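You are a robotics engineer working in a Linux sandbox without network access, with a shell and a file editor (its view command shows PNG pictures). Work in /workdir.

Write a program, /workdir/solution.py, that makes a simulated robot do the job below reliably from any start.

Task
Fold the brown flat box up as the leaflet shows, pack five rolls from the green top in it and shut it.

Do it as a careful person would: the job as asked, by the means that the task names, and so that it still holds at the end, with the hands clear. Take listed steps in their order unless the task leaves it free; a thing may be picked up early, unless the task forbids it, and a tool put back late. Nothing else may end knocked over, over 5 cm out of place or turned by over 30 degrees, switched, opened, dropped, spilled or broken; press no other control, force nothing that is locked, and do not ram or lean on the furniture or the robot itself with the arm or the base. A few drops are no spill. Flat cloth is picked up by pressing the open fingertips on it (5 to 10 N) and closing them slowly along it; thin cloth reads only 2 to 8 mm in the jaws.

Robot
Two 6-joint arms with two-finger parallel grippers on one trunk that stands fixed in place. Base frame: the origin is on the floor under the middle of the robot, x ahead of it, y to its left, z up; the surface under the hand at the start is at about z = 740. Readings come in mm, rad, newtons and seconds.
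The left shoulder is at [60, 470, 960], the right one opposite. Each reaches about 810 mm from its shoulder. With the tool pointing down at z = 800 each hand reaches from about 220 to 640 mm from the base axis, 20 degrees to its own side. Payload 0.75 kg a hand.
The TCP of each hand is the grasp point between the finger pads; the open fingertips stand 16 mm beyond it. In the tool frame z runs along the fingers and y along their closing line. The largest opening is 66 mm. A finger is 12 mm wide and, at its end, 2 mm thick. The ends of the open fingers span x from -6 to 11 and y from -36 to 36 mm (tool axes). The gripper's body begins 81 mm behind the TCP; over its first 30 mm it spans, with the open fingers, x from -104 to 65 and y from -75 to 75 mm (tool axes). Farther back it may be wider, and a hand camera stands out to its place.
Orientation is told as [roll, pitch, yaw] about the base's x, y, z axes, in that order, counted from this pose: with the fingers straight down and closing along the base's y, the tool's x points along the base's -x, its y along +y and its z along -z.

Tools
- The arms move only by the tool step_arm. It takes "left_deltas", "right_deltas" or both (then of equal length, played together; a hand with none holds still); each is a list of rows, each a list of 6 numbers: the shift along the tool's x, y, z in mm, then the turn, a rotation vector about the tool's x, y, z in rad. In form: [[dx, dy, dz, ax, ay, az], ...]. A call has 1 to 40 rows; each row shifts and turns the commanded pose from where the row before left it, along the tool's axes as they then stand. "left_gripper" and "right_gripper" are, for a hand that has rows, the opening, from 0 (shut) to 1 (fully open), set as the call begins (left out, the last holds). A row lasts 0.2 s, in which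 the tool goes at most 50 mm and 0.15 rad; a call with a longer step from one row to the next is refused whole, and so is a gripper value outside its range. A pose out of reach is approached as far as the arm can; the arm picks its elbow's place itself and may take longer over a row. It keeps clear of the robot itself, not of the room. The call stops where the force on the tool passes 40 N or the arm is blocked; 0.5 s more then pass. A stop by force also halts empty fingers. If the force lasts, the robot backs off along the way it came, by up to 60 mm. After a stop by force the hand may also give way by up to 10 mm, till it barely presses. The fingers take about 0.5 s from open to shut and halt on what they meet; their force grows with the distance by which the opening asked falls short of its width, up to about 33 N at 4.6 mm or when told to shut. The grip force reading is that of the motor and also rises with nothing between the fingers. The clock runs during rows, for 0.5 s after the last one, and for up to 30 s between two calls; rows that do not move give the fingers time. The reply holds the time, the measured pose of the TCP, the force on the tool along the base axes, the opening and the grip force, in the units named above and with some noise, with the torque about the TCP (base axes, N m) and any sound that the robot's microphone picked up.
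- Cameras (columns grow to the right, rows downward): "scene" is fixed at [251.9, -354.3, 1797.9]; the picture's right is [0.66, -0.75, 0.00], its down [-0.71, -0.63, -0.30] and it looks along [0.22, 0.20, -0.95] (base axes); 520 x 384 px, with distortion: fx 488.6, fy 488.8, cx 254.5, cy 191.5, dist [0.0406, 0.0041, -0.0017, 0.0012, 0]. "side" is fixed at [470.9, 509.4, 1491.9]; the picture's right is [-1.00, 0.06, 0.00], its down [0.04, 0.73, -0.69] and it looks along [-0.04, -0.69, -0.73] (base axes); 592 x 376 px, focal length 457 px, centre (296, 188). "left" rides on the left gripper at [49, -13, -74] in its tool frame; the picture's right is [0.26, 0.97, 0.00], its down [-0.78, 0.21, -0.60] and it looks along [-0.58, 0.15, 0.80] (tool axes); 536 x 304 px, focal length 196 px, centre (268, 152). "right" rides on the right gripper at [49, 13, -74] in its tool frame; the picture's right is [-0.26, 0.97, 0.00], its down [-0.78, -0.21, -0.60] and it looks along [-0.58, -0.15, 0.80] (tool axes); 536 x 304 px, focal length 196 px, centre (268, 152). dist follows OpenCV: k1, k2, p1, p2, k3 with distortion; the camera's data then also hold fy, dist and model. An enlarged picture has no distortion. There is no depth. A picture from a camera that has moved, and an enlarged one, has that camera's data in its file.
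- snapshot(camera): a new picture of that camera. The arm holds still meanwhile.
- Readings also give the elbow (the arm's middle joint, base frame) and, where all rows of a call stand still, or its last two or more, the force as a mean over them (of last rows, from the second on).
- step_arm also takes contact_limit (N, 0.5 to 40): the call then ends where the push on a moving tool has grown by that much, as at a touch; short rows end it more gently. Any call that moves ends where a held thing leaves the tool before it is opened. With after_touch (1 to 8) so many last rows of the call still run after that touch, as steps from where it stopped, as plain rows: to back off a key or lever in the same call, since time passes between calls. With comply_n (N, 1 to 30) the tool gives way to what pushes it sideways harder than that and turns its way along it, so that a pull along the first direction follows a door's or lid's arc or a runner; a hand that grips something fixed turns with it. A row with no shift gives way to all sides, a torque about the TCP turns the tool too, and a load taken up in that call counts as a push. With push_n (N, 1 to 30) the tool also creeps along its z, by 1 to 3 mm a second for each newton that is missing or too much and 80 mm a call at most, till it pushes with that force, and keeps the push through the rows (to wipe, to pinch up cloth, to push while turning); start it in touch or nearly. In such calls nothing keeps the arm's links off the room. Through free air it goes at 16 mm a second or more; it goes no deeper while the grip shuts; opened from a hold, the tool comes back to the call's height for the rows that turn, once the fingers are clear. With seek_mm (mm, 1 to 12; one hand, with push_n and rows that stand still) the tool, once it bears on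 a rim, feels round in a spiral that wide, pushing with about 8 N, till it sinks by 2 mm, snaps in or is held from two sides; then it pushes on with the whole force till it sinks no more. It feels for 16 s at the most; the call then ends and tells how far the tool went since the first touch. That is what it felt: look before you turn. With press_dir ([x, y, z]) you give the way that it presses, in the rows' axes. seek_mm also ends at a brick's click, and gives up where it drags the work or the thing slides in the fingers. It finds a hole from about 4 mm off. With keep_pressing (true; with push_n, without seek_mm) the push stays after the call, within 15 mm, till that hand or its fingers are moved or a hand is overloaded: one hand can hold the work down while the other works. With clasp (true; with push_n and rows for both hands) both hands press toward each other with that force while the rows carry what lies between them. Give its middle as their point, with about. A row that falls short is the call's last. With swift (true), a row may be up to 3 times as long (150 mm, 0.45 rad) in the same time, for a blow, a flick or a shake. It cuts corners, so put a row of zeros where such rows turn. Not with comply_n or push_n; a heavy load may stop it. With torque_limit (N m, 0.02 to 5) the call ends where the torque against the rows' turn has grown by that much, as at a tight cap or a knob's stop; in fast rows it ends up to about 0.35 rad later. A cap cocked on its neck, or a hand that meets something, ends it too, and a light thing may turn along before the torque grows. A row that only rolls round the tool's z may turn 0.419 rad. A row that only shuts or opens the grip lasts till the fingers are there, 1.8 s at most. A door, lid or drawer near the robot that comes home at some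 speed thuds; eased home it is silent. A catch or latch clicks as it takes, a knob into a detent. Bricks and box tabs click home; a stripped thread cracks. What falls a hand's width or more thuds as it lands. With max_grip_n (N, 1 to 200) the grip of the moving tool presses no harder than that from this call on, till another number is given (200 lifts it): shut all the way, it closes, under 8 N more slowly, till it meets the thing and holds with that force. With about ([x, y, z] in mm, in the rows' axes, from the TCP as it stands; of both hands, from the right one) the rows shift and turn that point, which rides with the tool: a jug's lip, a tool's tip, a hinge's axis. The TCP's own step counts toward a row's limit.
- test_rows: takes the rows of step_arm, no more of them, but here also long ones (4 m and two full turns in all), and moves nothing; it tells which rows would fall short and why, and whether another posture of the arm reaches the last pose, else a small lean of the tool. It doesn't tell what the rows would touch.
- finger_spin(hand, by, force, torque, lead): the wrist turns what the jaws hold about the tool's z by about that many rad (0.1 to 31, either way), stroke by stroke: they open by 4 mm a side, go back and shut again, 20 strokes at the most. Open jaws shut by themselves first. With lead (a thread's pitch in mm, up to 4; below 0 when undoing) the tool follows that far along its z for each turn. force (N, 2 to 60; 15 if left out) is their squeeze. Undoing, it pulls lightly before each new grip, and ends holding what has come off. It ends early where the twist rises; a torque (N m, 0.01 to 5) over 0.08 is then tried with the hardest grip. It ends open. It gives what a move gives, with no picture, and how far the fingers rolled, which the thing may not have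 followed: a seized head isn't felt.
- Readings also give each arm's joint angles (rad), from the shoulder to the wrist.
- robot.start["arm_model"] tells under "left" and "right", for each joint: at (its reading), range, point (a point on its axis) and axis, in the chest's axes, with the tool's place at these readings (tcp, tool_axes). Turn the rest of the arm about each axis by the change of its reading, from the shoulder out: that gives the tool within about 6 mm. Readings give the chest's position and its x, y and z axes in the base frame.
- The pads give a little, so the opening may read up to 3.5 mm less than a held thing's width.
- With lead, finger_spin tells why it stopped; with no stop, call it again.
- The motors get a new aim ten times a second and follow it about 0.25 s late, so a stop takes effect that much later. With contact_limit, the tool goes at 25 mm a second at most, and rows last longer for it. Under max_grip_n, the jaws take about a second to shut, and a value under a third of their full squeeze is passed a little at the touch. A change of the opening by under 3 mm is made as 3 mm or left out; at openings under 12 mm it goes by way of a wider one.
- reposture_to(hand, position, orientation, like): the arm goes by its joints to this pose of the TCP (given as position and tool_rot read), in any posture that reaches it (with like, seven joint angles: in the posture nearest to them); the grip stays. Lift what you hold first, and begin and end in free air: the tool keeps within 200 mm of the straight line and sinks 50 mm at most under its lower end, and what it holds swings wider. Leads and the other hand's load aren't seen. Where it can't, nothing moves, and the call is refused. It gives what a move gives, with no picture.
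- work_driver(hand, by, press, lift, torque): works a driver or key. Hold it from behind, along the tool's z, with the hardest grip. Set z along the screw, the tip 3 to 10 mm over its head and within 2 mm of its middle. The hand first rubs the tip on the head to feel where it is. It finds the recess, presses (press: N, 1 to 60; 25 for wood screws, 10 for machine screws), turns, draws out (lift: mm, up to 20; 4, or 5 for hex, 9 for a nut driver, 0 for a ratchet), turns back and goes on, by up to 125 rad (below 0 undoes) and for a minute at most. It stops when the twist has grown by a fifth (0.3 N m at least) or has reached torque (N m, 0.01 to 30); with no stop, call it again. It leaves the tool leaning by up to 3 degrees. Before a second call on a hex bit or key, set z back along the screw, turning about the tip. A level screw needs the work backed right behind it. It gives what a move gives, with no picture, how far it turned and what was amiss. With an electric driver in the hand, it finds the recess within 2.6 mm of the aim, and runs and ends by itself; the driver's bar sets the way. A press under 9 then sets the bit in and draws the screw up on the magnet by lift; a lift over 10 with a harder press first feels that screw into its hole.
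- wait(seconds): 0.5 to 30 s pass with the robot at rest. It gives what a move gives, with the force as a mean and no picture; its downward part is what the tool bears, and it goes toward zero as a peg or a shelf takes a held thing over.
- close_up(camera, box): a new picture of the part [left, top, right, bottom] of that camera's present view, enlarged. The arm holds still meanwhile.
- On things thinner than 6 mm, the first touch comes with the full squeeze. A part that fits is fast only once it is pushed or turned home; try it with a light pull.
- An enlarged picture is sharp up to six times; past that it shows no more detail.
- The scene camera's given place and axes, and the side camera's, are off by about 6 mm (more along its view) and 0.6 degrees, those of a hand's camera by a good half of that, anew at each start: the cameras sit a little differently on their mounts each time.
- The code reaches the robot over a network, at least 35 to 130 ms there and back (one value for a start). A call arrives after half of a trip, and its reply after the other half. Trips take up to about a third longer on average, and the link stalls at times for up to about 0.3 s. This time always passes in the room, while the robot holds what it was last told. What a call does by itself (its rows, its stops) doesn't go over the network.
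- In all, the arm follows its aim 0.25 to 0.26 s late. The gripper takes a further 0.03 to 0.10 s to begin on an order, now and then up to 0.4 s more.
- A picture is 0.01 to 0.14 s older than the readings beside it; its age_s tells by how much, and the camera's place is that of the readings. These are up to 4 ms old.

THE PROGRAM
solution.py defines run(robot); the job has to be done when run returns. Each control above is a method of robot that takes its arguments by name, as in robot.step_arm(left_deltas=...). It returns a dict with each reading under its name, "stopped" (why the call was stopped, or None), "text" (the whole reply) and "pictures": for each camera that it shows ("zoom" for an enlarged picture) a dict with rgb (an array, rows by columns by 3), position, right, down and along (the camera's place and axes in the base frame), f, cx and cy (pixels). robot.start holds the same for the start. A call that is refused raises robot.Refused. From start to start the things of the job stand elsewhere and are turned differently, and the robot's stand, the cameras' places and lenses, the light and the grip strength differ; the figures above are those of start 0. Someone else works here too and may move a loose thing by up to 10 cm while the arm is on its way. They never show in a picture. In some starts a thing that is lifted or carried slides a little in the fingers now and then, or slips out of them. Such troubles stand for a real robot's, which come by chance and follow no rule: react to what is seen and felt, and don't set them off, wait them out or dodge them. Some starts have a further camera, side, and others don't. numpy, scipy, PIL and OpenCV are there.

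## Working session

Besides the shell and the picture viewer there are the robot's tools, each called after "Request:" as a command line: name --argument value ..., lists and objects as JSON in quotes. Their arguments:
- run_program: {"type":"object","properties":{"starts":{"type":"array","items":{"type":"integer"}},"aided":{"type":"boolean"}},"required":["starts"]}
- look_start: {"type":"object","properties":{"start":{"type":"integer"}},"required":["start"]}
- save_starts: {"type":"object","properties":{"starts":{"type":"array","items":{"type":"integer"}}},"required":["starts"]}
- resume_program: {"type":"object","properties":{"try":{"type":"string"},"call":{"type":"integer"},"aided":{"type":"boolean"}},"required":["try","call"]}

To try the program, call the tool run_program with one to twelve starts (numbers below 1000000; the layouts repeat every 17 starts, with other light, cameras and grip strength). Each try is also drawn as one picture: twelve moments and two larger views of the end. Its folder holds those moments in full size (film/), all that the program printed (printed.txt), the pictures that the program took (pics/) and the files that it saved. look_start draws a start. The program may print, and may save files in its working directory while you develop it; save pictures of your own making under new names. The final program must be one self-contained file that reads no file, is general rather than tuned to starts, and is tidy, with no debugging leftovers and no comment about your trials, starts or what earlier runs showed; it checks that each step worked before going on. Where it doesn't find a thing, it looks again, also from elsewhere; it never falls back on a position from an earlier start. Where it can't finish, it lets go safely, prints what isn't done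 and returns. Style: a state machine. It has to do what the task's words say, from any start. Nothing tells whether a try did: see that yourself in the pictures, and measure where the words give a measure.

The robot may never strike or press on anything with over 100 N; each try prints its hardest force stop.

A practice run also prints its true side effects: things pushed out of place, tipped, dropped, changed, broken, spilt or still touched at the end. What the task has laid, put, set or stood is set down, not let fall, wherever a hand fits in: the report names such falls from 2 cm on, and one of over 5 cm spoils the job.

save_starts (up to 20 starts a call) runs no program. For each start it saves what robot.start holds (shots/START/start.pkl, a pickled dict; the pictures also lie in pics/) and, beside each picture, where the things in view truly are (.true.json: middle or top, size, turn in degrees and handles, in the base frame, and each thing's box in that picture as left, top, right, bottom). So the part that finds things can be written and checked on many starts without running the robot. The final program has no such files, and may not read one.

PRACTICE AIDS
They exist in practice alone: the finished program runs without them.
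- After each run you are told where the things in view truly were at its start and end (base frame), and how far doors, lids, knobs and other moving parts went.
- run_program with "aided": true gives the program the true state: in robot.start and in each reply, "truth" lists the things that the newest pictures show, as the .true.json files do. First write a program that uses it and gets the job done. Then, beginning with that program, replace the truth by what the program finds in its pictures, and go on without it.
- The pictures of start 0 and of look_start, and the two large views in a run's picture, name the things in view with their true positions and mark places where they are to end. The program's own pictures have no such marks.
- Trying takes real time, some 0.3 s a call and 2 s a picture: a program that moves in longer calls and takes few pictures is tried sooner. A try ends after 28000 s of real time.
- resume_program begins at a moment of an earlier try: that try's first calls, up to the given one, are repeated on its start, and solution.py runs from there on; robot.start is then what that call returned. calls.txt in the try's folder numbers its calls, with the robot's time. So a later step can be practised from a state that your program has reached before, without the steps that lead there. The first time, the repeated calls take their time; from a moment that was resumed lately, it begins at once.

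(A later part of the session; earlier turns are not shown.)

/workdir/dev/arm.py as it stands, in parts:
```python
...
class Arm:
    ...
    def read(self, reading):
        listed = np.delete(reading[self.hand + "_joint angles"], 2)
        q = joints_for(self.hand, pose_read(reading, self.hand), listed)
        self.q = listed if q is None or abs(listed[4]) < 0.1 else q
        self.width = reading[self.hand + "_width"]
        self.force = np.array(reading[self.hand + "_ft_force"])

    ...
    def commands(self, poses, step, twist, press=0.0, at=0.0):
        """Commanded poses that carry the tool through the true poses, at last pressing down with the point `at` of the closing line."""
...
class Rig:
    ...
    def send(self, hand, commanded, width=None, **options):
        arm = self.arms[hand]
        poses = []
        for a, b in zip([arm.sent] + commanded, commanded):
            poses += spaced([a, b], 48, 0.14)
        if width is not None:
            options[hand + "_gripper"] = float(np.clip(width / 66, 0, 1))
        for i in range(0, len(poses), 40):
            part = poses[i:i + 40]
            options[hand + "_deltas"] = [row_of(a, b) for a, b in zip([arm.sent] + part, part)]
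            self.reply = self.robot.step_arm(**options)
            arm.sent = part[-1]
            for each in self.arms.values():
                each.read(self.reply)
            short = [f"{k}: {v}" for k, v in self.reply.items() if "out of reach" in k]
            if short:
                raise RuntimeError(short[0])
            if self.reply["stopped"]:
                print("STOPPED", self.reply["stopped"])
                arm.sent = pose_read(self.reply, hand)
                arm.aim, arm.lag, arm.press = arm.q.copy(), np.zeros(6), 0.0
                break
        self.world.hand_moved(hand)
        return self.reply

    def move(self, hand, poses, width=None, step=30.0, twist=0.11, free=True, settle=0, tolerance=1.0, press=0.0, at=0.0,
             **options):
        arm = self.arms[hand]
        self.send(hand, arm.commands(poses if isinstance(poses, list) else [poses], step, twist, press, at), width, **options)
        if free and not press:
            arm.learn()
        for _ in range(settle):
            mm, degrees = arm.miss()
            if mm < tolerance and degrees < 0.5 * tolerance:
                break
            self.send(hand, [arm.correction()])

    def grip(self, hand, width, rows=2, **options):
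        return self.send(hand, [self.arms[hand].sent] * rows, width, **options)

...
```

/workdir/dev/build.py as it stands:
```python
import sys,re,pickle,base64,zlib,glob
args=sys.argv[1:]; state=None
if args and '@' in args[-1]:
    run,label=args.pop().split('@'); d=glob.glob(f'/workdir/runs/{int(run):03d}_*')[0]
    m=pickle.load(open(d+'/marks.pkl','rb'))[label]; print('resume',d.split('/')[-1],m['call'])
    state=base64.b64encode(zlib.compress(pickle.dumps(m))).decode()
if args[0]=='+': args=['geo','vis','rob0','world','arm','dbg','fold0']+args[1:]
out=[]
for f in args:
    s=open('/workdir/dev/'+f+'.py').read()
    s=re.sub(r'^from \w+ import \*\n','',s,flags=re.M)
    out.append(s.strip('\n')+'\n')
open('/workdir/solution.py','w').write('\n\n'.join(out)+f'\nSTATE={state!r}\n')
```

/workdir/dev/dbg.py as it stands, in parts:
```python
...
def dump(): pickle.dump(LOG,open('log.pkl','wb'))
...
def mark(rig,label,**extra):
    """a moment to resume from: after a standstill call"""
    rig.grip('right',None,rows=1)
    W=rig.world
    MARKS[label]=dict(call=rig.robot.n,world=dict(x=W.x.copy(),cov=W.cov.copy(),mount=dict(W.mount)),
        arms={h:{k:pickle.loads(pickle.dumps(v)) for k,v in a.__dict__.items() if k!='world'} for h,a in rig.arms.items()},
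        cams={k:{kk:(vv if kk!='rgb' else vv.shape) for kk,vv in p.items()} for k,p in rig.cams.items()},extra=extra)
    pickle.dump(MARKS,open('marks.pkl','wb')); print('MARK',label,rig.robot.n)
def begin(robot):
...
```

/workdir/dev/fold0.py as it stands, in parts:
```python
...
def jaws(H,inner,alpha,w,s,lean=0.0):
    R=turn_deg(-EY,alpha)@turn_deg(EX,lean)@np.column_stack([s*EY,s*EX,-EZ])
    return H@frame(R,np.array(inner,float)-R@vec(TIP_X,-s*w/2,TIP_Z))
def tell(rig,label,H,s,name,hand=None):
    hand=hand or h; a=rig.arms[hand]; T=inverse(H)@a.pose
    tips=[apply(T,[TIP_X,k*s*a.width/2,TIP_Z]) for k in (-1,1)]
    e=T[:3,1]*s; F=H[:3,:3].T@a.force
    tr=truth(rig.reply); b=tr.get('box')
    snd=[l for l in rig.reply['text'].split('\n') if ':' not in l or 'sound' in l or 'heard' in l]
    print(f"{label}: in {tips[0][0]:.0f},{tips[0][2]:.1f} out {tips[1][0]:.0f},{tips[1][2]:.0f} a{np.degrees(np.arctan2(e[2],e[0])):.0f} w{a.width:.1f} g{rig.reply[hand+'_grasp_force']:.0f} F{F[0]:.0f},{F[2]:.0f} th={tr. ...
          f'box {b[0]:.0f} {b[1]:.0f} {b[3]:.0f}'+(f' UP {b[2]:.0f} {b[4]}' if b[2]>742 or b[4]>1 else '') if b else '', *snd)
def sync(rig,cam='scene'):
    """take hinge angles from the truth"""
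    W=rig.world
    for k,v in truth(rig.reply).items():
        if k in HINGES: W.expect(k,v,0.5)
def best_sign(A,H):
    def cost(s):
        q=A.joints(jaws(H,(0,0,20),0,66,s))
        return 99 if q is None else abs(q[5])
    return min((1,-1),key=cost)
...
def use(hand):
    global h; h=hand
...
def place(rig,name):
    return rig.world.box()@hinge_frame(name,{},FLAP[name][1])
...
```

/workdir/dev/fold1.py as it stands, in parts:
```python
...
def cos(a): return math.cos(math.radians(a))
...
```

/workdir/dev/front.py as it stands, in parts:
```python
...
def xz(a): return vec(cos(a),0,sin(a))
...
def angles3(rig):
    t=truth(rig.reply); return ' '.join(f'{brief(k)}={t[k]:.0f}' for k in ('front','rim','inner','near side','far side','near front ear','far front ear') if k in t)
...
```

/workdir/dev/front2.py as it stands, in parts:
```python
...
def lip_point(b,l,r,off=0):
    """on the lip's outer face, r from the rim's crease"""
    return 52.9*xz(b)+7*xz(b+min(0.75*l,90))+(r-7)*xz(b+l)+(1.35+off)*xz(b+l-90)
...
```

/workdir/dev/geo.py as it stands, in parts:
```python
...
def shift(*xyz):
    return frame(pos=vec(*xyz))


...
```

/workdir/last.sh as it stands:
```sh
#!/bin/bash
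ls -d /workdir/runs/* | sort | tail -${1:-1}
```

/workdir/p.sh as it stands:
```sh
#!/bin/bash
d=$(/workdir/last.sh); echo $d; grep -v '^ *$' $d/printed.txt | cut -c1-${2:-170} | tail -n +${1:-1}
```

```bash
cd /workdir; ./p.sh 1 190
```

```text
/workdir/runs/038_start2
563 hold near side: tips[-105.2  -24.8   29. ][-103.3  -24.8   28.8] w1.9 g33.0 F[-5. -3. 12.] FFE=67 front=37 inner=3 NBE=66 NFE=88 NS=92 rim=19 391 -104 741 -1 0
at front=41 rim=19 inner=3 NS=92 NFE=88 FFE=67: in 63,60.1 out 89,30 a-48 w39.9 g0 F7,5 th=41.3 box 391 -104 -1
(85, 30, -36) [-7.3  0.  83.5] front=88 rim=24 inner=4 NS=92 NFE=90 FFE=92: in -3,80.7 out 29,58 a-36 w39.5 g0 F12,4 th=87.9 box 391 -104 -1
(92, 60, -30) [-29.3   0.   71. ] front=91 rim=52 inner=12 NS=92 FS=76 NFE=90 FFE=107: in -25,69.5 out 18,45 a-30 w49.4 g0 F2,8 th=90.6 box 392 -105 -2
(92, 82, -28) [-33.8   0.   60.1] front=91 rim=65 inner=14 NS=92 FS=82 NFE=90 FFE=110: in -30,62.1 out 13,39 a-28 w49.0 g0 F19,10 th=90.6 box 392 -105 -2
MARK held 399
578 off: tips[-121.1  -23.3   81.4][-91.5 -23.4  81.3] w29.6 g0.0 F[-1. -2. -8.] FFE=110 FS=82 front=90 inner=14 NBE=66 NFE=90 NS=92 rim=66 391 -108 741 -2 0
584 hold far side: tips[105.5 -25.5  31.9][107.4 -25.5  32. ] w1.9 g32.6 F[16.  6. -0.] FBE=68 FFE=90 FS=92 front=90 inner=12 NFE=90 NS=88 rim=69 390 -111 742 -2 0
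586 off: tips[ 92.1 -22.4  82. ][121.7 -22.3  82.2] w29.6 g0.0 F[-3. -2. -6.] FBE=68 FFE=90 FS=90 front=90 inner=11 NFE=90 NS=88 rim=70 389 -111 741 -2 0
set front=90 rim=70 inner=11 NS=88 FS=90 NFE=90 FFE=90: in -36,61.2 out 8,38 a-28 w49.8 g0 F5,7 th=90.5 box 389 -111 -2
MARK set 411
l92 w39 p-34,54 front=90 rim=85 inner=12 NS=89 FS=89 NFE=90 FFE=90: in -32,53.0 out 4,37 a-24 w39.1 g1 F12,6 th=89.5 box 389 -107 -2
l110 w36 p-33,44 front=90 rim=97 inner=13 NS=90 FS=90 NFE=90 FFE=90: in -31,44.9 out 4,33 a-20 w36.5 g1 F14,6 th=90.2 box 389 -107 -2
STOPPED stopped in row 2 (left hand): the held thing left the tool; the commanded pose is now the measured one
l125 w33 p-31,36 front=90 rim=98 inner=20 NS=90 FS=90 NFE=90 FFE=90: in -30,41.0 out 1,33 a-15 w32.7 g3 F-0,4 th=90.5 box 390 -108 -2
STOPPED stopped in row 2 (left hand): the held thing left the tool; the commanded pose is now the measured one
l140 w28 p-27,31 front=90 rim=97 inner=23 NS=90 FS=90 NFE=90 FFE=90: in -30,42.6 out -2,35 a-15 w28.9 g1 F-13,4 th=90.5 box 390 -111 -2
l155 w22 p-21,26 front=90 rim=98 inner=42 NS=90 FS=90 NFE=90 FFE=90: in -27,35.6 out -3,33 a-7 w23.9 g2 F6,9 th=90.5 box 390 -112 -2
l168 w16 p-15,24 front=90 rim=98 inner=59 NS=90 FS=90 NFE=90 FFE=90: in -19,32.9 out -2,32 a-4 w17.1 g8 F13,10 th=90.3 box 390 -111 -2
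l180 w10 p-8,23 front=90 rim=98 inner=60 NS=90 FS=90 NFE=90 FFE=90: in -18,33.1 out -1,33 a-1 w16.3 g28 F14,8 th=90.1 box 390 -109 -2
open front=88 rim=94 inner=48 NS=90 FS=90 NFE=90 FFE=90: in -26,25.0 out 15,25 a-0 w40.7 g1 F10,5 th=88.3 box 389 -103 -2
up front=51 rim=57 inner=30 NS=80 FS=80 NFE=79 FFE=80: in -25,98.9 out 13,98 a-1 w38.8 g0 F2,-8 th=50.7 box 388 -111 -2
MARK rolled 421
```

```bash
cd /workdir/dev; python3 - <<'E'
s=open('arm.py').read()
s=s.replace("""        self.send(hand, arm.commands(poses if isinstance(poses, list) else [poses], step, twist, press, at), width, **options)
""","""        poses = poses if isinstance(poses, list) else [poses]
        self.send(hand, arm.commands(poses, step, twist, press, at), width, **options)
        for _ in range(3):
            if "left the tool" in (self.reply["stopped"] or ""):
                self.send(hand, arm.commands(poses[-1:], step, twist, press, at), width, **options)
""")
s=s.replace("""                arm.aim, arm.lag, arm.press = arm.q.copy(), np.zeros(6), 0.0
""","""                arm.aim, arm.lag, arm.press, arm.way = arm.q.copy(), np.zeros(6), 0.0, np.zeros(6)
""")
open('arm.py','w').write(s)
E
cat > e21.py <<'E'
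from front2 import *
def tuck_in(rig,u=-35):
    use('left'); A=rig.arms[h]
    H=place(rig,'front'); s=best_sign(A,H); H=H@shift(0,u*np.sign(H[0,1]),0)
    lean=max((-10,10),key=lambda l:jaws(H,(0,0,0),0,0,s,l)[0,2])
    T=lambda l:tell(rig,l+' '+angles3(rig),H,s,'front','left')
    for l,a,r,P in ((92,-25,38,4),(112,-20,40,6),(130,-12,43,7),(145,-5,47,7),(156,0,51,7),(168,2,52,5),(180,2,52,4)):
        p=lip_point(90,l,r); p=p+3*xz(a)*np.clip((150-l)/40,0,1); w=(1.35-p[0])/cos(a)
        rig.move(h,jaws(H,p,a,w,s,lean),w if l<180 else 0,step=4,twist=0.06,free=False,press=P,at=-s*w/2*(l<150),max_grip_n=200); T(f'l{l:.0f} w{w:.0f} p{p[0]:.0f},{p[2]:.0f}')
    print(rig.reply['text'][-300:])
    rig.grip(h,14,rows=2); T('open'); rig.grip(h,30,rows=1); T('open'); rig.move(h,shift(0,0,70)@A.pose); T('up'); sync(rig)
def run(robot):
  try:
    rig=begin(robot); W=rig.world
    tuck_in(rig)
    mark(rig,'tray')
  finally:
    dump(); print(' '*2600)
E
python3 build.py + fold1 ear front two front2 e21 "38@set"
```

```text
resume 038_start2 411
```

Request:
resume_program --try "038_start2" --call 411 --aided true

```text
start 2: the program ran to its end; ended at 600 s after 11 calls; force stops 0; side effects: none; picture: runs/039_start2/film.png
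truly, at the start (base frame, mm): brown flat box middle [435.0, -249.0, 741.0], turned 179.0 degrees; roll middle [347.0, 76.0, 750.0], turned -33.0 degrees; brown flat box inside top [435.0, -250.0, 743.0], turned 179.0 degrees; roll middle [310.0, -24.0, 750.0], turned -65.0 degrees; roll middle [440.0, -20.0, 750.0], turned 10.0 degrees; roll middle [447.0, 82.0, 750.0], turned 29.0 degrees; roll middle [556.0, 22.0, 750.0], turned 82.0 degrees; brown flat box right side middle [302.0, -246.0, 741.0], turned to 0.0 degrees (shut 90.0, open 0.0); brown flat box front wall middle [437.0, -140.0, 741.0], turned to -0.0 degrees (shut 90.0, open 0.0); brown flat box back wall middle [433.0, -357.0, 741.0], turned to -0.0 degrees (shut 90.0, open 0.0); brown flat box right front ear middle [304.0, -139.0, 741.0], turned to -0.0 degrees (shut 90.0, open 0.0); brown flat box wall top middle [438.0, -111.0, 741.0], turned to -0.0 degrees (shut 90.0, open 0.0); brown flat box right back ear middle [300.0, -354.0, 741.0], turned to 0.0 degrees (shut 90.0, open 0.0); brown flat box inner wall middle [438.0, -81.0, 741.0], turned to -0.0 degrees (shut 90.0, open 0.0); brown flat box left side middle [568.0, -251.0, 741.0], turned to 0.0 degrees (shut 90.0, open 0.0); brown flat box left front ear middle [570.0, -144.0, 741.0], turned to -0.0 degrees (shut 90.0, open 0.0)
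truly, at the end (base frame, mm): brown flat box middle [390.0, -108.0, 742.0], turned 178.0 degrees; roll middle [301.0, 292.0, 750.0], turned -16.0 degrees; brown flat box inside top [390.0, -110.0, 743.0], turned 178.0 degrees; roll middle [395.0, 292.0, 750.0], turned 46.0 degrees; roll middle [310.0, 202.0, 750.0], turned -48.0 degrees; roll middle [442.0, 201.0, 750.0], turned 27.0 degrees; roll middle [556.0, 22.0, 750.0], turned 82.0 degrees; brown flat box wall top middle [393.0, -30.0, 796.0], turned to 71.9 degrees (shut 90.0, open 0.0); brown flat box left side middle [498.0, -112.0, 768.0], turned to 88.2 degrees (shut 90.0, open 0.0); brown flat box inner wall middle [393.0, -36.0, 771.0], turned to 101.3 degrees (shut 90.0, open 0.0); brown flat box right front ear middle [315.0, -27.0, 769.0], turned to 89.6 degrees (shut 90.0, open 0.0); brown flat box front wall middle [393.0, -26.0, 768.0], turned to 89.3 degrees (shut 90.0, open 0.0); brown flat box left back ear middle [468.0, -200.0, 769.0], turned to 67.8 degrees (shut 90.0, open 0.0); brown flat box right side middle [283.0, -105.0, 768.0], turned to 88.2 degrees (shut 90.0, open 0.0); brown flat box left front ear middle [471.0, -33.0, 769.0], turned to 89.6 degrees (shut 90.0, open 0.0); brown flat box back wall middle [387.0, -217.0, 742.0], turned to -0.0 degrees (shut 90.0, open 0.0)
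truly, parts that move: brown flat box right side turns from 90 (shut) to 0 (open) degrees: 0 at the start, 0 to 92 on the way, 88.2 at the end; brown flat box front wall turns from 90 (shut) to 0 (open) degrees: -0 at the start, -0 to 90.6 on the way, 89.3 at the end; brown flat box back wall turns from 90 (shut) to 0 (open) degrees: -0 at the start, -0 to 0.2 on the way, -0 at the end; brown flat box right front ear turns from 90 (shut) to 0 (open) degrees: -0 at the start, -0 to 90.2 on the way, 89.6 at the end; brown flat box wall top turns from 90 (shut) to 0 (open) degrees: -0 at the start, -0 to 98.2 on the way, 71.9 at the end; brown flat box right back ear turns from 90 (shut) to 0 (open) degrees: 0 at the start, 0 to 66.5 on the way, 66.2 at the end; brown flat box inner wall turns from 90 (shut) to 0 (open) degrees: -0 at the start, -0 to 101.4 on the way, 101.3 at the end; brown flat box left side turns from 90 (shut) to 0 (open) degrees: 0 at the start, 0 to 91.5 on the way, 88.2 at the end
```

```bash
cd /workdir; ./p.sh 1 190
```

```text
/workdir/runs/039_start2
l92 w40 p-35,54 front=89 rim=84 inner=12 NS=89 FS=89 NFE=90 FFE=90: in -32,53.3 out 5,37 a-24 w40.3 g0 F11,6 th=88.9 box 389 -108 -2
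l112 w39 p-35,42 front=90 rim=98 inner=18 NS=90 FS=90 NFE=90 FFE=90: in -33,41.4 out 5,28 a-19 w40.3 g1 F14,10 th=89.9 box 389 -108 -2
l130 w36 p-34,30 front=90 rim=98 inner=41 NS=90 FS=90 NFE=90 FFE=90: in -31,26.5 out 5,19 a-11 w36.5 g1 F12,7 th=90.2 box 389 -107 -2
l145 w32 p-31,21 front=90 rim=98 inner=52 NS=90 FS=90 NFE=90 FFE=90: in -26,16.0 out 5,14 a-4 w30.8 g2 F18,7 th=90.3 box 389 -104 -2
l156 w27 p-26,13 front=90 rim=98 inner=60 NS=90 FS=90 NFE=90 FFE=90: in -24,12.3 out 2,12 a0 w25.8 g6 F21,11 th=90.3 box 389 -106 -2
l168 w19 p-18,9 front=89 rim=96 inner=64 NS=90 FS=90 NFE=90 FFE=90: in -23,11.8 out 1,12 a1 w23.9 g30 F20,9 th=89.3 box 389 -107 -2
l180 w10 p-8,8 front=89 rim=75 inner=95 NS=88 FS=88 NFE=90 FFE=90: in -15,12.6 out 1,13 a1 w16.0 g29 F-2,-2 th=89.1 box 390 -108 -2
9.6
right_grasp_force: 0.2
right_joint angles: [0.515, 0.641, 0.0, 1.424, 0.499, 0.852, 1.84]
right_elbow: [257.9, -358.1, 1164.9]
left joints allow a turn about the tool's z of: [4.014, -1.92]
chest position: [-0.1, -0.1, 960.2]
chest axes: [[1.0, 0.0, 0.0001], [0.0, 1.0, 0.0], [-0.0001, 0.0, 1.0]]
STOPPED stopped in row 2 (left hand): the held thing left the tool; the commanded pose is now the measured one
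open front=89 rim=72 inner=101 NS=88 FS=88 NFE=90 FFE=90: in -13,12.7 out 1,13 a1 w14.1 g7 F7,1 th=89.3 box 390 -108 -2
open front=89 rim=72 inner=101 NS=88 FS=88 NFE=90 FFE=90: in -21,12.7 out 9,13 a1 w30.0 g0 F13,-0 th=89.3 box 390 -108 -2
up front=89 rim=72 inner=101 NS=88 FS=88 NFE=90 FFE=90: in -21,89.9 out 9,90 a0 w30.0 g0 F4,-7 th=89.3 box 390 -108 -2
MARK tray 422
```

```bash
cd /workdir; ls; ls dev; wc -l dev/*.py; cat dev/geo.py
```

```text
dev
last.sh
p.sh
pics
runs
shots
solution.py
start0
tmp
an1.py
an2.py
an3.py
an4.py
arm.py
build.py
dbg.py
e1.py
e10.py
e11.py
e12.py
e13.py
e14.py
e15.py
e16.py
e17.py
e18.py
e19.py
e2.py
e20.py
e21.py
e3.py
e4.py
e5.py
e6.py
e7.py
e8.py
e9.py
ear.py
fold0.py
fold1.py
front.py
front2.py
geo.py
k.py
k2.py
lib0.py
mont.py
rect.py
rect2.py
rob0.py
top.py
two.py
util.py
vis.py
world.py
   20 dev/an1.py
    8 dev/an2.py
   56 dev/an3.py
   32 dev/an4.py
  169 dev/arm.py
   13 dev/build.py
   78 dev/dbg.py
   39 dev/e1.py
   28 dev/e10.py
   38 dev/e11.py
   13 dev/e12.py
   16 dev/e13.py
   16 dev/e14.py
   16 dev/e15.py
    9 dev/e16.py
   17 dev/e17.py
   17 dev/e18.py
   10 dev/e19.py
   27 dev/e2.py
    8 dev/e20.py
   18 dev/e21.py
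   22 dev/e3.py
   57 dev/e4.py
   15 dev/e5.py
   28 dev/e6.py
   12 dev/e7.py
   24 dev/e8.py
   18 dev/e9.py
   73 dev/ear.py
   46 dev/fold0.py
  134 dev/fold1.py
   45 dev/front.py
   65 dev/front2.py
  159 dev/geo.py
   11 dev/k.py
    8 dev/k2.py
   15 dev/lib0.py
   19 dev/mont.py
   29 dev/rect.py
   23 dev/rect2.py
   30 dev/rob0.py
   21 dev/top.py
   77 dev/two.py
   17 dev/util.py
  238 dev/vis.py
   98 dev/world.py
 1932 total
import math
import time

import cv2
import numpy as np
from scipy.spatial.transform import Rotation

DOWN = np.diag([-1.0, 1.0, -1.0])
EX, EY, EZ = np.eye(3)
TABLE_Z = 740.0
CARD = 2.7


def vec(*xs):
    return np.array(xs, float)


def unit(v):
    return np.asarray(v, float) / np.linalg.norm(v)


def turn(rotvec):
    return cv2.Rodrigues(np.asarray(rotvec, float))[0]


def turn_deg(axis, degrees):
    return turn(unit(axis) * math.radians(degrees))


def rotvec_of(rot):
    return Rotation.from_matrix(rot).as_rotvec()


def frame(rot=None, pos=None):
    t = np.eye(4)
    if rot is not None:
        t[:3, :3] = rot
    if pos is not None:
        t[:3, 3] = pos
    return t


def inverse(t):
    return frame(t[:3, :3].T, -t[:3, :3].T @ t[:3, 3])


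def apply(t, points):
    return np.asarray(points, float) @ t[:3, :3].T + t[:3, 3]


def about(point, rot):
    point = np.asarray(point, float)
    return frame(rot, point - rot @ point)


def shift(*xyz):
    return frame(pos=vec(*xyz))


def flat_frame(x, y, yaw, z=TABLE_Z):
    return frame(turn(EZ * yaw), vec(x, y, z))


def yaw_of(t):
    return math.atan2(t[1, 0], t[0, 0])


# ---- box
def mirrored(half):
    return half + [(-u, v) for u, v in reversed(half)]


def make_panels():
    panels = {
        "base": (None, (0, 0), (1, 0), mirrored([(106.5, -81.6), (106.5, 81.6)])),
        "front": ("base", (0, 81.6), (1, 0), mirrored([(108.0, 81.6), (108.0, 134.5)])),
        "rim": ("front", (0, 134.5), (1, 0), mirrored([(103.8, 134.5), (103.8, 141.5)])),
        "inner": ("rim", (0, 141.5), (1, 0), mirrored([(103.6, 141.5), (100.9, 192.0)])),
        "back": ("base", (0, -81.6), (-1, 0), mirrored([(106.6, -134.4), (106.6, -81.6)])),
        "lid": ("back", (0, -134.4), (-1, 0), mirrored([(102.6, -288.4), (102.6, -134.4)])),
        "tuck": ("lid", (0, -288.2), (-1, 0), mirrored([(85.8, -333.3), (97.6, -288.2)])),
    }
    for s, side in ((1, "far"), (-1, "near")):
        def outline(points):
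            return [(s * u, v) for u, v in points][::s]
        panels[side + " side"] = ("base", (s * 106.5, 0), (0, -s),
                                  outline([(106.5, -79.0), (159.7, -79.0), (159.7, 79.0), (106.5, 79.0)]))
        for e, end in ((1, "front"), (-1, "back")):
            ear = [(109.7, 78.2), (157.7, 78.2), (157.7, 118.2), (147.7, 137.9), (109.7, 137.9)]
            panels[f"{side} {end} ear"] = (side + " side", (0, e * 78.2), (e, 0),
                                           outline([(u, e * v) for u, v in ear][::e]))
        panels[side + " wing"] = ("lid", (s * 102.2, 0), (0, -s),
                                  outline([(102.2, -280.9), (146.9, -264.1), (146.9, -190.6), (138.1, -173.0),
                                           (129.2, -159.5), (120.2, -149.6), (111.3, -143.5), (102.2, -141.3)]))
    return panels


PANELS = make_panels()


def panel_frames(angles):
    frames = {}
    for name, (parent, point, axis, _) in PANELS.items():
        if parent is None:
            frames[name] = shift(0, 0, CARD / 2)
        else:
            frames[name] = frames[parent] @ about(vec(*point, 0), turn_deg(vec(*axis, 0), angles.get(name, 0.0)))
    return frames


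# ---- arm
UPPER, FORE, HAND, CROOK = 305.9, 300.0, 199.7, 0.1974
SHOULDER = {"left": vec(60, 470, 960), "right": vec(60, -470, 960)}
Q_LOW = vec(-3.054, -1.815, 0.035, -3.054, -1.833, -3.054)
Q_HIGH = vec(3.054, 1.222, 3.107, 3.054, 2.199, 3.054)


def arm_frames(hand, q):
    """Frames of the six links; the last is the TCP."""
    s = 1.0 if hand == "right" else -1.0
    t1 = frame(turn(EZ * s * q[0]), SHOULDER[hand])
    t2 = t1 @ frame(turn(EY * q[1]))
    t3 = t2 @ shift(UPPER * math.sin(CROOK), 0, UPPER * math.cos(CROOK)) @ frame(turn(EY * q[2]))
    t4 = t3 @ shift(0, 0, FORE) @ frame(turn(EZ * s * q[3]))
    t5 = t4 @ frame(turn(EY * q[4]))
    t6 = t5 @ frame(turn(EZ * s * q[5])) @ shift(0, 0, HAND)
    return t1, t2, t3, t4, t5, t6


def joints_for(hand, tool, near=None):
    s = 1.0 if hand == "right" else -1.0
    w = tool[:3, 3] - HAND * tool[:3, 2] - SHOULDER[hand]
    d = np.linalg.norm(w)
    if d > UPPER + FORE - 0.5 or d < 60:
        return None
    azimuth = math.atan2(w[1], w[0])
    lean = math.atan2(math.hypot(w[0], w[1]), w[2]) - math.acos((UPPER ** 2 + d * d - FORE ** 2) / (2 * UPPER * d))
    bend = math.pi - math.acos((UPPER ** 2 + FORE ** 2 - d * d) / (2 * UPPER * FORE))
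    r = (turn(EZ * azimuth) @ turn(EY * (lean + bend))).T @ tool[:3, :3]
    pitch = math.acos(np.clip(r[2, 2], -1, 1))
    options = []
    for k in (1, -1):
        roll = math.atan2(k * r[1, 2], k * r[0, 2])
        spin = math.atan2(k * r[2, 1], -k * r[2, 0])
        options.append(vec(s * azimuth, lean - CROOK, bend + CROOK, s * roll, k * pitch, s * spin))
    if near is None:
        return options[0]
    return min(options, key=lambda q: np.abs(q - near)[3:].sum())


def jacobian(hand, q):
    """Shift (mm) and turn of the TCP for each radian of each joint."""
    s = 1.0 if hand == "right" else -1.0
    links = arm_frames(hand, q)
    columns = []
    for link, axis in zip(links, (s * EZ, EY, EY, s * EZ, EY, s * EZ)):
        a = link[:3, :3] @ axis
        columns.append(np.concatenate([np.cross(a, links[-1][:3, 3] - link[:3, 3]), a]))
    return np.array(columns).T
```

```bash
cd /workdir/dev; cat rob0.py arm.py dbg.py build.py
```

```text
from vis import *
import pickle


def pose_read(reading, hand):
    return frame(Rotation.from_euler("xyz", reading[hand + "_tool_rot"]).as_matrix() @ DOWN, reading[hand + "_position"])


def between(a, b, t):
    return frame(a[:3, :3] @ turn(t * rotvec_of(a[:3, :3].T @ b[:3, :3])), a[:3, 3] + t * (b[:3, 3] - a[:3, 3]))


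def spaced(poses, step, twist):
    out = []
    for a, b in zip(poses, poses[1:]):
        d = inverse(a) @ b
        n = max(1, math.ceil(np.linalg.norm(d[:3, 3]) / step - 1e-6), math.ceil(np.linalg.norm(rotvec_of(d[:3, :3])) / twist - 1e-6))
        out += [between(a, b, (i + 1) / n) for i in range(n)]
    return out


def row_of(a, b):
    d = inverse(a) @ b
    return [float(x) for x in (*d[:3, 3], *rotvec_of(d[:3, :3]))]


def tool_at(pos, z, y):
    z = unit(z)
    y = unit(np.asarray(y, float) - z * (np.asarray(y, float) @ z))
    return frame(np.column_stack([np.cross(y, z), y, z]), pos)
from world import *

LEVER = vec(450, 450, 350, 200, 200, 40)
STIFFNESS = vec(43, 265, 227, 10.4, 37, 10.4) * 1e3


class Arm:
    """One arm, driven in joint space with a lead that cancels the joints' friction."""

    def __init__(self, hand, world, reading):
        self.hand, self.world = hand, world
        self.q = None
        self.read(reading)
        self.sent = pose_read(reading, hand)
        self.aim = self.q.copy()
        self.way = np.zeros(6)
        self.lag = np.zeros(6)
        self.run_up = np.zeros(6)
        self.press, self.lead = 0.0, np.zeros(6)
        self.learned = {1: np.zeros(6), -1: np.zeros(6)}

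    def read(self, reading):
        listed = np.delete(reading[self.hand + "_joint angles"], 2)
        q = joints_for(self.hand, pose_read(reading, self.hand), listed)
        self.q = listed if q is None or abs(listed[4]) < 0.1 else q
        self.width = reading[self.hand + "_width"]
        self.force = np.array(reading[self.hand + "_ft_force"])

    @property
    def pose(self):
        return self.world.tool(self.hand, self.q)

    def joints(self, pose, near=None):
        offset = self.world.x[JOINT_OFFSET[self.hand]]
        q = joints_for(self.hand, pose, (self.aim if near is None else near) + offset)
        return None if q is None else q - offset

    def friction_lag(self, q, way):
        reach = np.linalg.norm(apply(arm_frames(self.hand, q)[-1], vec(0, 0, -90))[:2] - SHOULDER[self.hand][:2])
        forward = vec(-4, -17, -6, -3, -7, -4) * 1e-3 + self.learned[1]
        backward = vec(3, max(12 + 0.1 * (reach - 280), 12), 10, 4, 3, 3) * 1e-3 + self.learned[-1]
        return np.where(way > 0, forward, backward)

    def commands(self, poses, step, twist, press=0.0, at=0.0):
        """Commanded poses that carry the tool through the true poses, at last pressing down with the point `at` of the closing line."""
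        out = []
        self.run_up = np.zeros(6)
        poses = spaced([self.world.tool(self.hand, self.aim)] + list(poses), step, twist)
        for pose, push in zip(poses, np.linspace(self.press, press, len(poses) + 1)[1:]):
            q = self.joints(pose)
            if q is None:
                raise RuntimeError("out of reach")
            dq = q - self.aim
            way = np.where(np.abs(dq) < 1e-6, self.way, np.sign(dq))
            self.run_up = np.where(way == self.way, self.run_up, 0) + np.abs(dq)
            limit = 8 * np.abs(dq)
            self.lag += np.clip(self.friction_lag(q, way) - self.lag, -limit, limit)
            self.aim, self.way = q, way
            force = -push * EZ
            wrench = np.concatenate([force, np.cross(pose[:3, :3] @ vec(TIP_X, at, TIP_Z), force)])
            self.lead = jacobian(self.hand, q).T @ wrench / STIFFNESS
            self.lead[1] *= np.interp(self.lag[1], (-0.01, 0.02), (1.0, 1.35))
            out.append(arm_frames(self.hand, q - self.lag + self.lead)[-1])
        self.press = press
        return out

    def learn(self):
        miss = self.q - self.aim
        for j in np.flatnonzero(self.run_up > 0.02):
            self.learned[int(self.way[j])][j] += 0.4 * np.clip(miss[j], -0.015, 0.015)

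    def correction(self):
        """The next commanded pose that takes up what is left of the joints' misses."""
        miss = self.aim - self.q
        for j in np.flatnonzero(np.abs(miss) * LEVER > 0.5):
            way = np.sign(miss[j])
            ahead = self.q[j] - (self.aim[j] - self.lag[j])
            usual = self.friction_lag(self.aim, np.full(6, way))[j]
            if way != self.way[j] or way * (ahead - usual) > 0.004:
                self.lag[j] = usual + way * 0.002
            else:
                self.lag[j] -= 0.8 * miss[j]
            self.way[j] = way
        return arm_frames(self.hand, self.aim - self.lag)[-1]

    def miss(self):
        d = inverse(self.world.tool(self.hand, self.aim)) @ self.pose
        return np.linalg.norm(apply(d, vec(0, 0, TIP_Z)) - vec(0, 0, TIP_Z)), math.degrees(np.linalg.norm(rotvec_of(d[:3, :3])))


class Rig:
    """The robot with its arms and cameras."""

    def __init__(self, robot):
        self.robot = robot
        self.world = World()
        self.arms = {hand: Arm(hand, self.world, robot.start) for hand in SHOULDER}
        self.reply = robot.start
        self.cams = robot.start.get("pictures")

    def send(self, hand, commanded, width=None, **options):
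        arm = self.arms[hand]
        poses = []
        for a, b in zip([arm.sent] + commanded, commanded):
            poses += spaced([a, b], 48, 0.14)
        if width is not None:
            options[hand + "_gripper"] = float(np.clip(width / 66, 0, 1))
        for i in range(0, len(poses), 40):
            part = poses[i:i + 40]
            options[hand + "_deltas"] = [row_of(a, b) for a, b in zip([arm.sent] + part, part)]
            self.reply = self.robot.step_arm(**options)
            arm.sent = part[-1]
            for each in self.arms.values():
                each.read(self.reply)
            short = [f"{k}: {v}" for k, v in self.reply.items() if "out of reach" in k]
            if short:
                raise RuntimeError(short[0])
            if self.reply["stopped"]:
                print("STOPPED", self.reply["stopped"])
                arm.sent = pose_read(self.reply, hand)
                arm.aim, arm.lag, arm.press, arm.way = arm.q.copy(), np.zeros(6), 0.0, np.zeros(6)
                break
        self.world.hand_moved(hand)
        return self.reply

    def move(self, hand, poses, width=None, step=30.0, twist=0.11, free=True, settle=0, tolerance=1.0, press=0.0, at=0.0,
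             **options):
        arm = self.arms[hand]
        poses = poses if isinstance(poses, list) else [poses]
        self.send(hand, arm.commands(poses, step, twist, press, at), width, **options)
        for _ in range(3):
            if "left the tool" in (self.reply["stopped"] or ""):
                self.send(hand, arm.commands(poses[-1:], step, twist, press, at), width, **options)
        if free and not press:
            arm.learn()
        for _ in range(settle):
            mm, degrees = arm.miss()
            if mm < tolerance and degrees < 0.5 * tolerance:
                break
            self.send(hand, [arm.correction()])

    def grip(self, hand, width, rows=2, **options):
        return self.send(hand, [self.arms[hand].sent] * rows, width, **options)

    def view(self, name, picture):
        view = View(picture)
        view.name, view.given = name, view.pose
        if name in self.arms:
            arm = self.arms[name]
            view.joints = arm.q.copy()
            if name not in self.world.mount:
                mount = fit_mount(view, inverse(pose_read(self.reply, name)) @ view.given, arm.width)
                if mount is None:
                    return None
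                self.world.mount[name] = mount
        view.pose = self.world.camera(view)
        return view

    def look(self, name):
        self.seen = self.robot.snapshot(camera=name)
        return self.view(name, self.seen["pictures"][name])

    def zoom(self, name, points):
        """A close-up from a fixed camera of the part that holds the points."""
        whole = self.view(name, self.cams[name])
        at = whole.project(points)
        box = np.clip([*at.min(0), *at.max(0)], 0, [*whole.size] * 2)
        self.seen = self.robot.close_up(camera=name, box=[int(v) for v in box])
        return self.view(name, self.seen["pictures"]["zoom"])
from arm import *
np.set_printoptions(linewidth=200,suppress=True,precision=1)
SHORT={'right side':'near side','left side':'far side','right front ear':'near front ear','left front ear':'far front ear','right back ear':'near back ear','left back ear':'far back ear','front wall':'front','wall top':'rim','inner wall':'inner','back wall':'back','lid':'lid','lid flap':'tuck','right lid wing':'near wing','left lid wing':'far wing'}
def truth(reply):
    out={}
    for t in reply.get('truth',[]):
        n=t['name']
        if n=='brown flat box': out['box']=(*t['centre'],(t['yaw']+360)%360-180,t['tilt'])
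        elif 'now' in t and n.startswith('brown'): out[SHORT.get(n[15:],n[15:])]=t['now']
    return out
def brief(n): return ''.join(w[0] for w in n.split()).upper() if ' ' in n else n
def say(rig,label,hand='right'):
    a=rig.arms[hand]; B=inverse(rig.world.box()); T=B@a.pose
    tips=[apply(T,[TIP_X,s*a.width/2,TIP_Z]) for s in (-1,1)]
    tr=truth(rig.reply)
    snd=[l for l in rig.reply['text'].split('\n') if ':' not in l or 'sound' in l or 'heard' in l]
    print(f"{rig.reply['t']:.0f} {label}: tips{tips[0]}{tips[1]} w{a.width:.1f} g{rig.reply[hand+'_grasp_force']:.1f} F{np.round(B[:3,:3]@a.force)}",
          ' '.join(f'{brief(k)}={v:.0f}' for k,v in sorted(tr.items()) if k!='box' and abs(v)>0.4), ' '.join(f'{v:.0f}' for v in tr.get('box',())), *snd)
def shot(rig,name,cam='scene',centre=(0,0,20),half=170):
    B=rig.world.box()
    pts=apply(B,[np.array(centre)+half*vec(np.cos(a),np.sin(a),0) for a in np.arange(0,6.28,0.5)])
    v=rig.zoom(cam,pts); cv2.imwrite(name+'.png',v.rgb[:,:,::-1]); return v
def hand_shot(rig,name,hand='right'):
    v=rig.look(hand); cv2.imwrite(name+'.png',v.rgb[:,:,::-1]); return v
def aided_start(robot):
    rig=Rig(robot); W=rig.world
    b=truth(robot.start)['box']; W.x[POSE]=b[0],b[1],np.radians(b[3])
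    W.cov[POSE,POSE]=np.diag([1,1,0.01**2])
    for cam in ('scene','right'):
        v=rig.view(cam,robot.start['pictures'][cam]); print(cam,len(W.update(v,(24,16,8,4,2,1.5))))
    rig.move('left',frame(DOWN,[300,400,1050]))
    B=W.box()
    for p,yaw,tilt in (((-60,-120,130),80,(0,0)),((-20,0,110),20,(20,0)),((-100,-30,110),90,(-10,15))):
        rig.move('right',B@frame(turn(np.radians([*tilt,0]))@turn_deg(EZ,yaw)@DOWN,p))
        print(len(W.update(rig.look('right'),(12,8,4,2,1.5))),np.degrees(W.x[JOINT_OFFSET['right']]),W.x[POSE],rig.arms['right'].miss())
    return rig
def tip_shot(rig,name,s,hand='right',half=40):
    a=rig.arms[hand]; v=rig.view(hand,rig.cams[hand]); v.pose=rig.world.camera(v)
    c=v.pixels(apply(inverse(rig.world.mount[hand]),[TIP_X,s*a.width/2,TIP_Z]))
    r=rig.robot.close_up(camera=hand,box=[int(c[0]-half),int(c[1]-half*.6),int(c[0]+half),int(c[1]+half*.6)])
    cv2.imwrite(name+'.png',r['pictures']['zoom']['rgb'][:,:,::-1])

LOG=[]
_send=Rig.send
def send_logged(self,hand,commanded,width=None,**o):
    r=_send(self,hand,commanded,width,**o); a=self.arms[hand]
    LOG.append(dict(hand=hand,t=r['t'],cmd=joints_for(hand,a.sent,a.q),q=a.q.copy(),aim=a.aim.copy(),way=a.way.copy(),run=a.run_up.copy(),press=a.press,F=np.array(r[hand+'_ft_force']),T=np.array(r[hand+'_ft_torque'])))
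    return r
Rig.send=send_logged
def dump(): pickle.dump(LOG,open('log.pkl','wb'))
def quiet(): print('\n'.join(['.'*200]*16))

class Counted:
    def __init__(self,robot,n=0): self._r=robot; self.n=n; self.start=robot.start; self.Refused=robot.Refused
    def __getattr__(self,k):
        f=getattr(self._r,k)
        def g(**kw):
            self.n+=1
            return f(**kw)
        return g
MARKS={}
def mark(rig,label,**extra):
    """a moment to resume from: after a standstill call"""
    rig.grip('right',None,rows=1)
    W=rig.world
    MARKS[label]=dict(call=rig.robot.n,world=dict(x=W.x.copy(),cov=W.cov.copy(),mount=dict(W.mount)),
        arms={h:{k:pickle.loads(pickle.dumps(v)) for k,v in a.__dict__.items() if k!='world'} for h,a in rig.arms.items()},
        cams={k:{kk:(vv if kk!='rgb' else vv.shape) for kk,vv in p.items()} for k,p in rig.cams.items()},extra=extra)
    pickle.dump(MARKS,open('marks.pkl','wb')); print('MARK',label,rig.robot.n)
def begin(robot):
    if STATE is None: return aided_start(Counted(robot))
    import base64,zlib
    m=pickle.loads(zlib.decompress(base64.b64decode(STATE)))
    rig=Rig(Counted(robot,m['call'])); rig.world.__dict__.update(m['world'])
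    for h,a in rig.arms.items(): a.__dict__.update(m['arms'][h]); a.read(robot.start)
    rig.cams={k:dict(p,rgb=np.zeros(p['rgb'],np.uint8)) for k,p in m['cams'].items()}
    rig.extra=m['extra']
    return rig
import sys,re,pickle,base64,zlib,glob
args=sys.argv[1:]; state=None
if args and '@' in args[-1]:
    run,label=args.pop().split('@'); d=glob.glob(f'/workdir/runs/{int(run):03d}_*')[0]
    m=pickle.load(open(d+'/marks.pkl','rb'))[label]; print('resume',d.split('/')[-1],m['call'])
    state=base64.b64encode(zlib.compress(pickle.dumps(m))).decode()
if args[0]=='+': args=['geo','vis','rob0','world','arm','dbg','fold0']+args[1:]
out=[]
for f in args:
    s=open('/workdir/dev/'+f+'.py').read()
    s=re.sub(r'^from \w+ import \*\n','',s,flags=re.M)
    out.append(s.strip('\n')+'\n')
open('/workdir/solution.py','w').write('\n\n'.join(out)+f'\nSTATE={state!r}\n')
```

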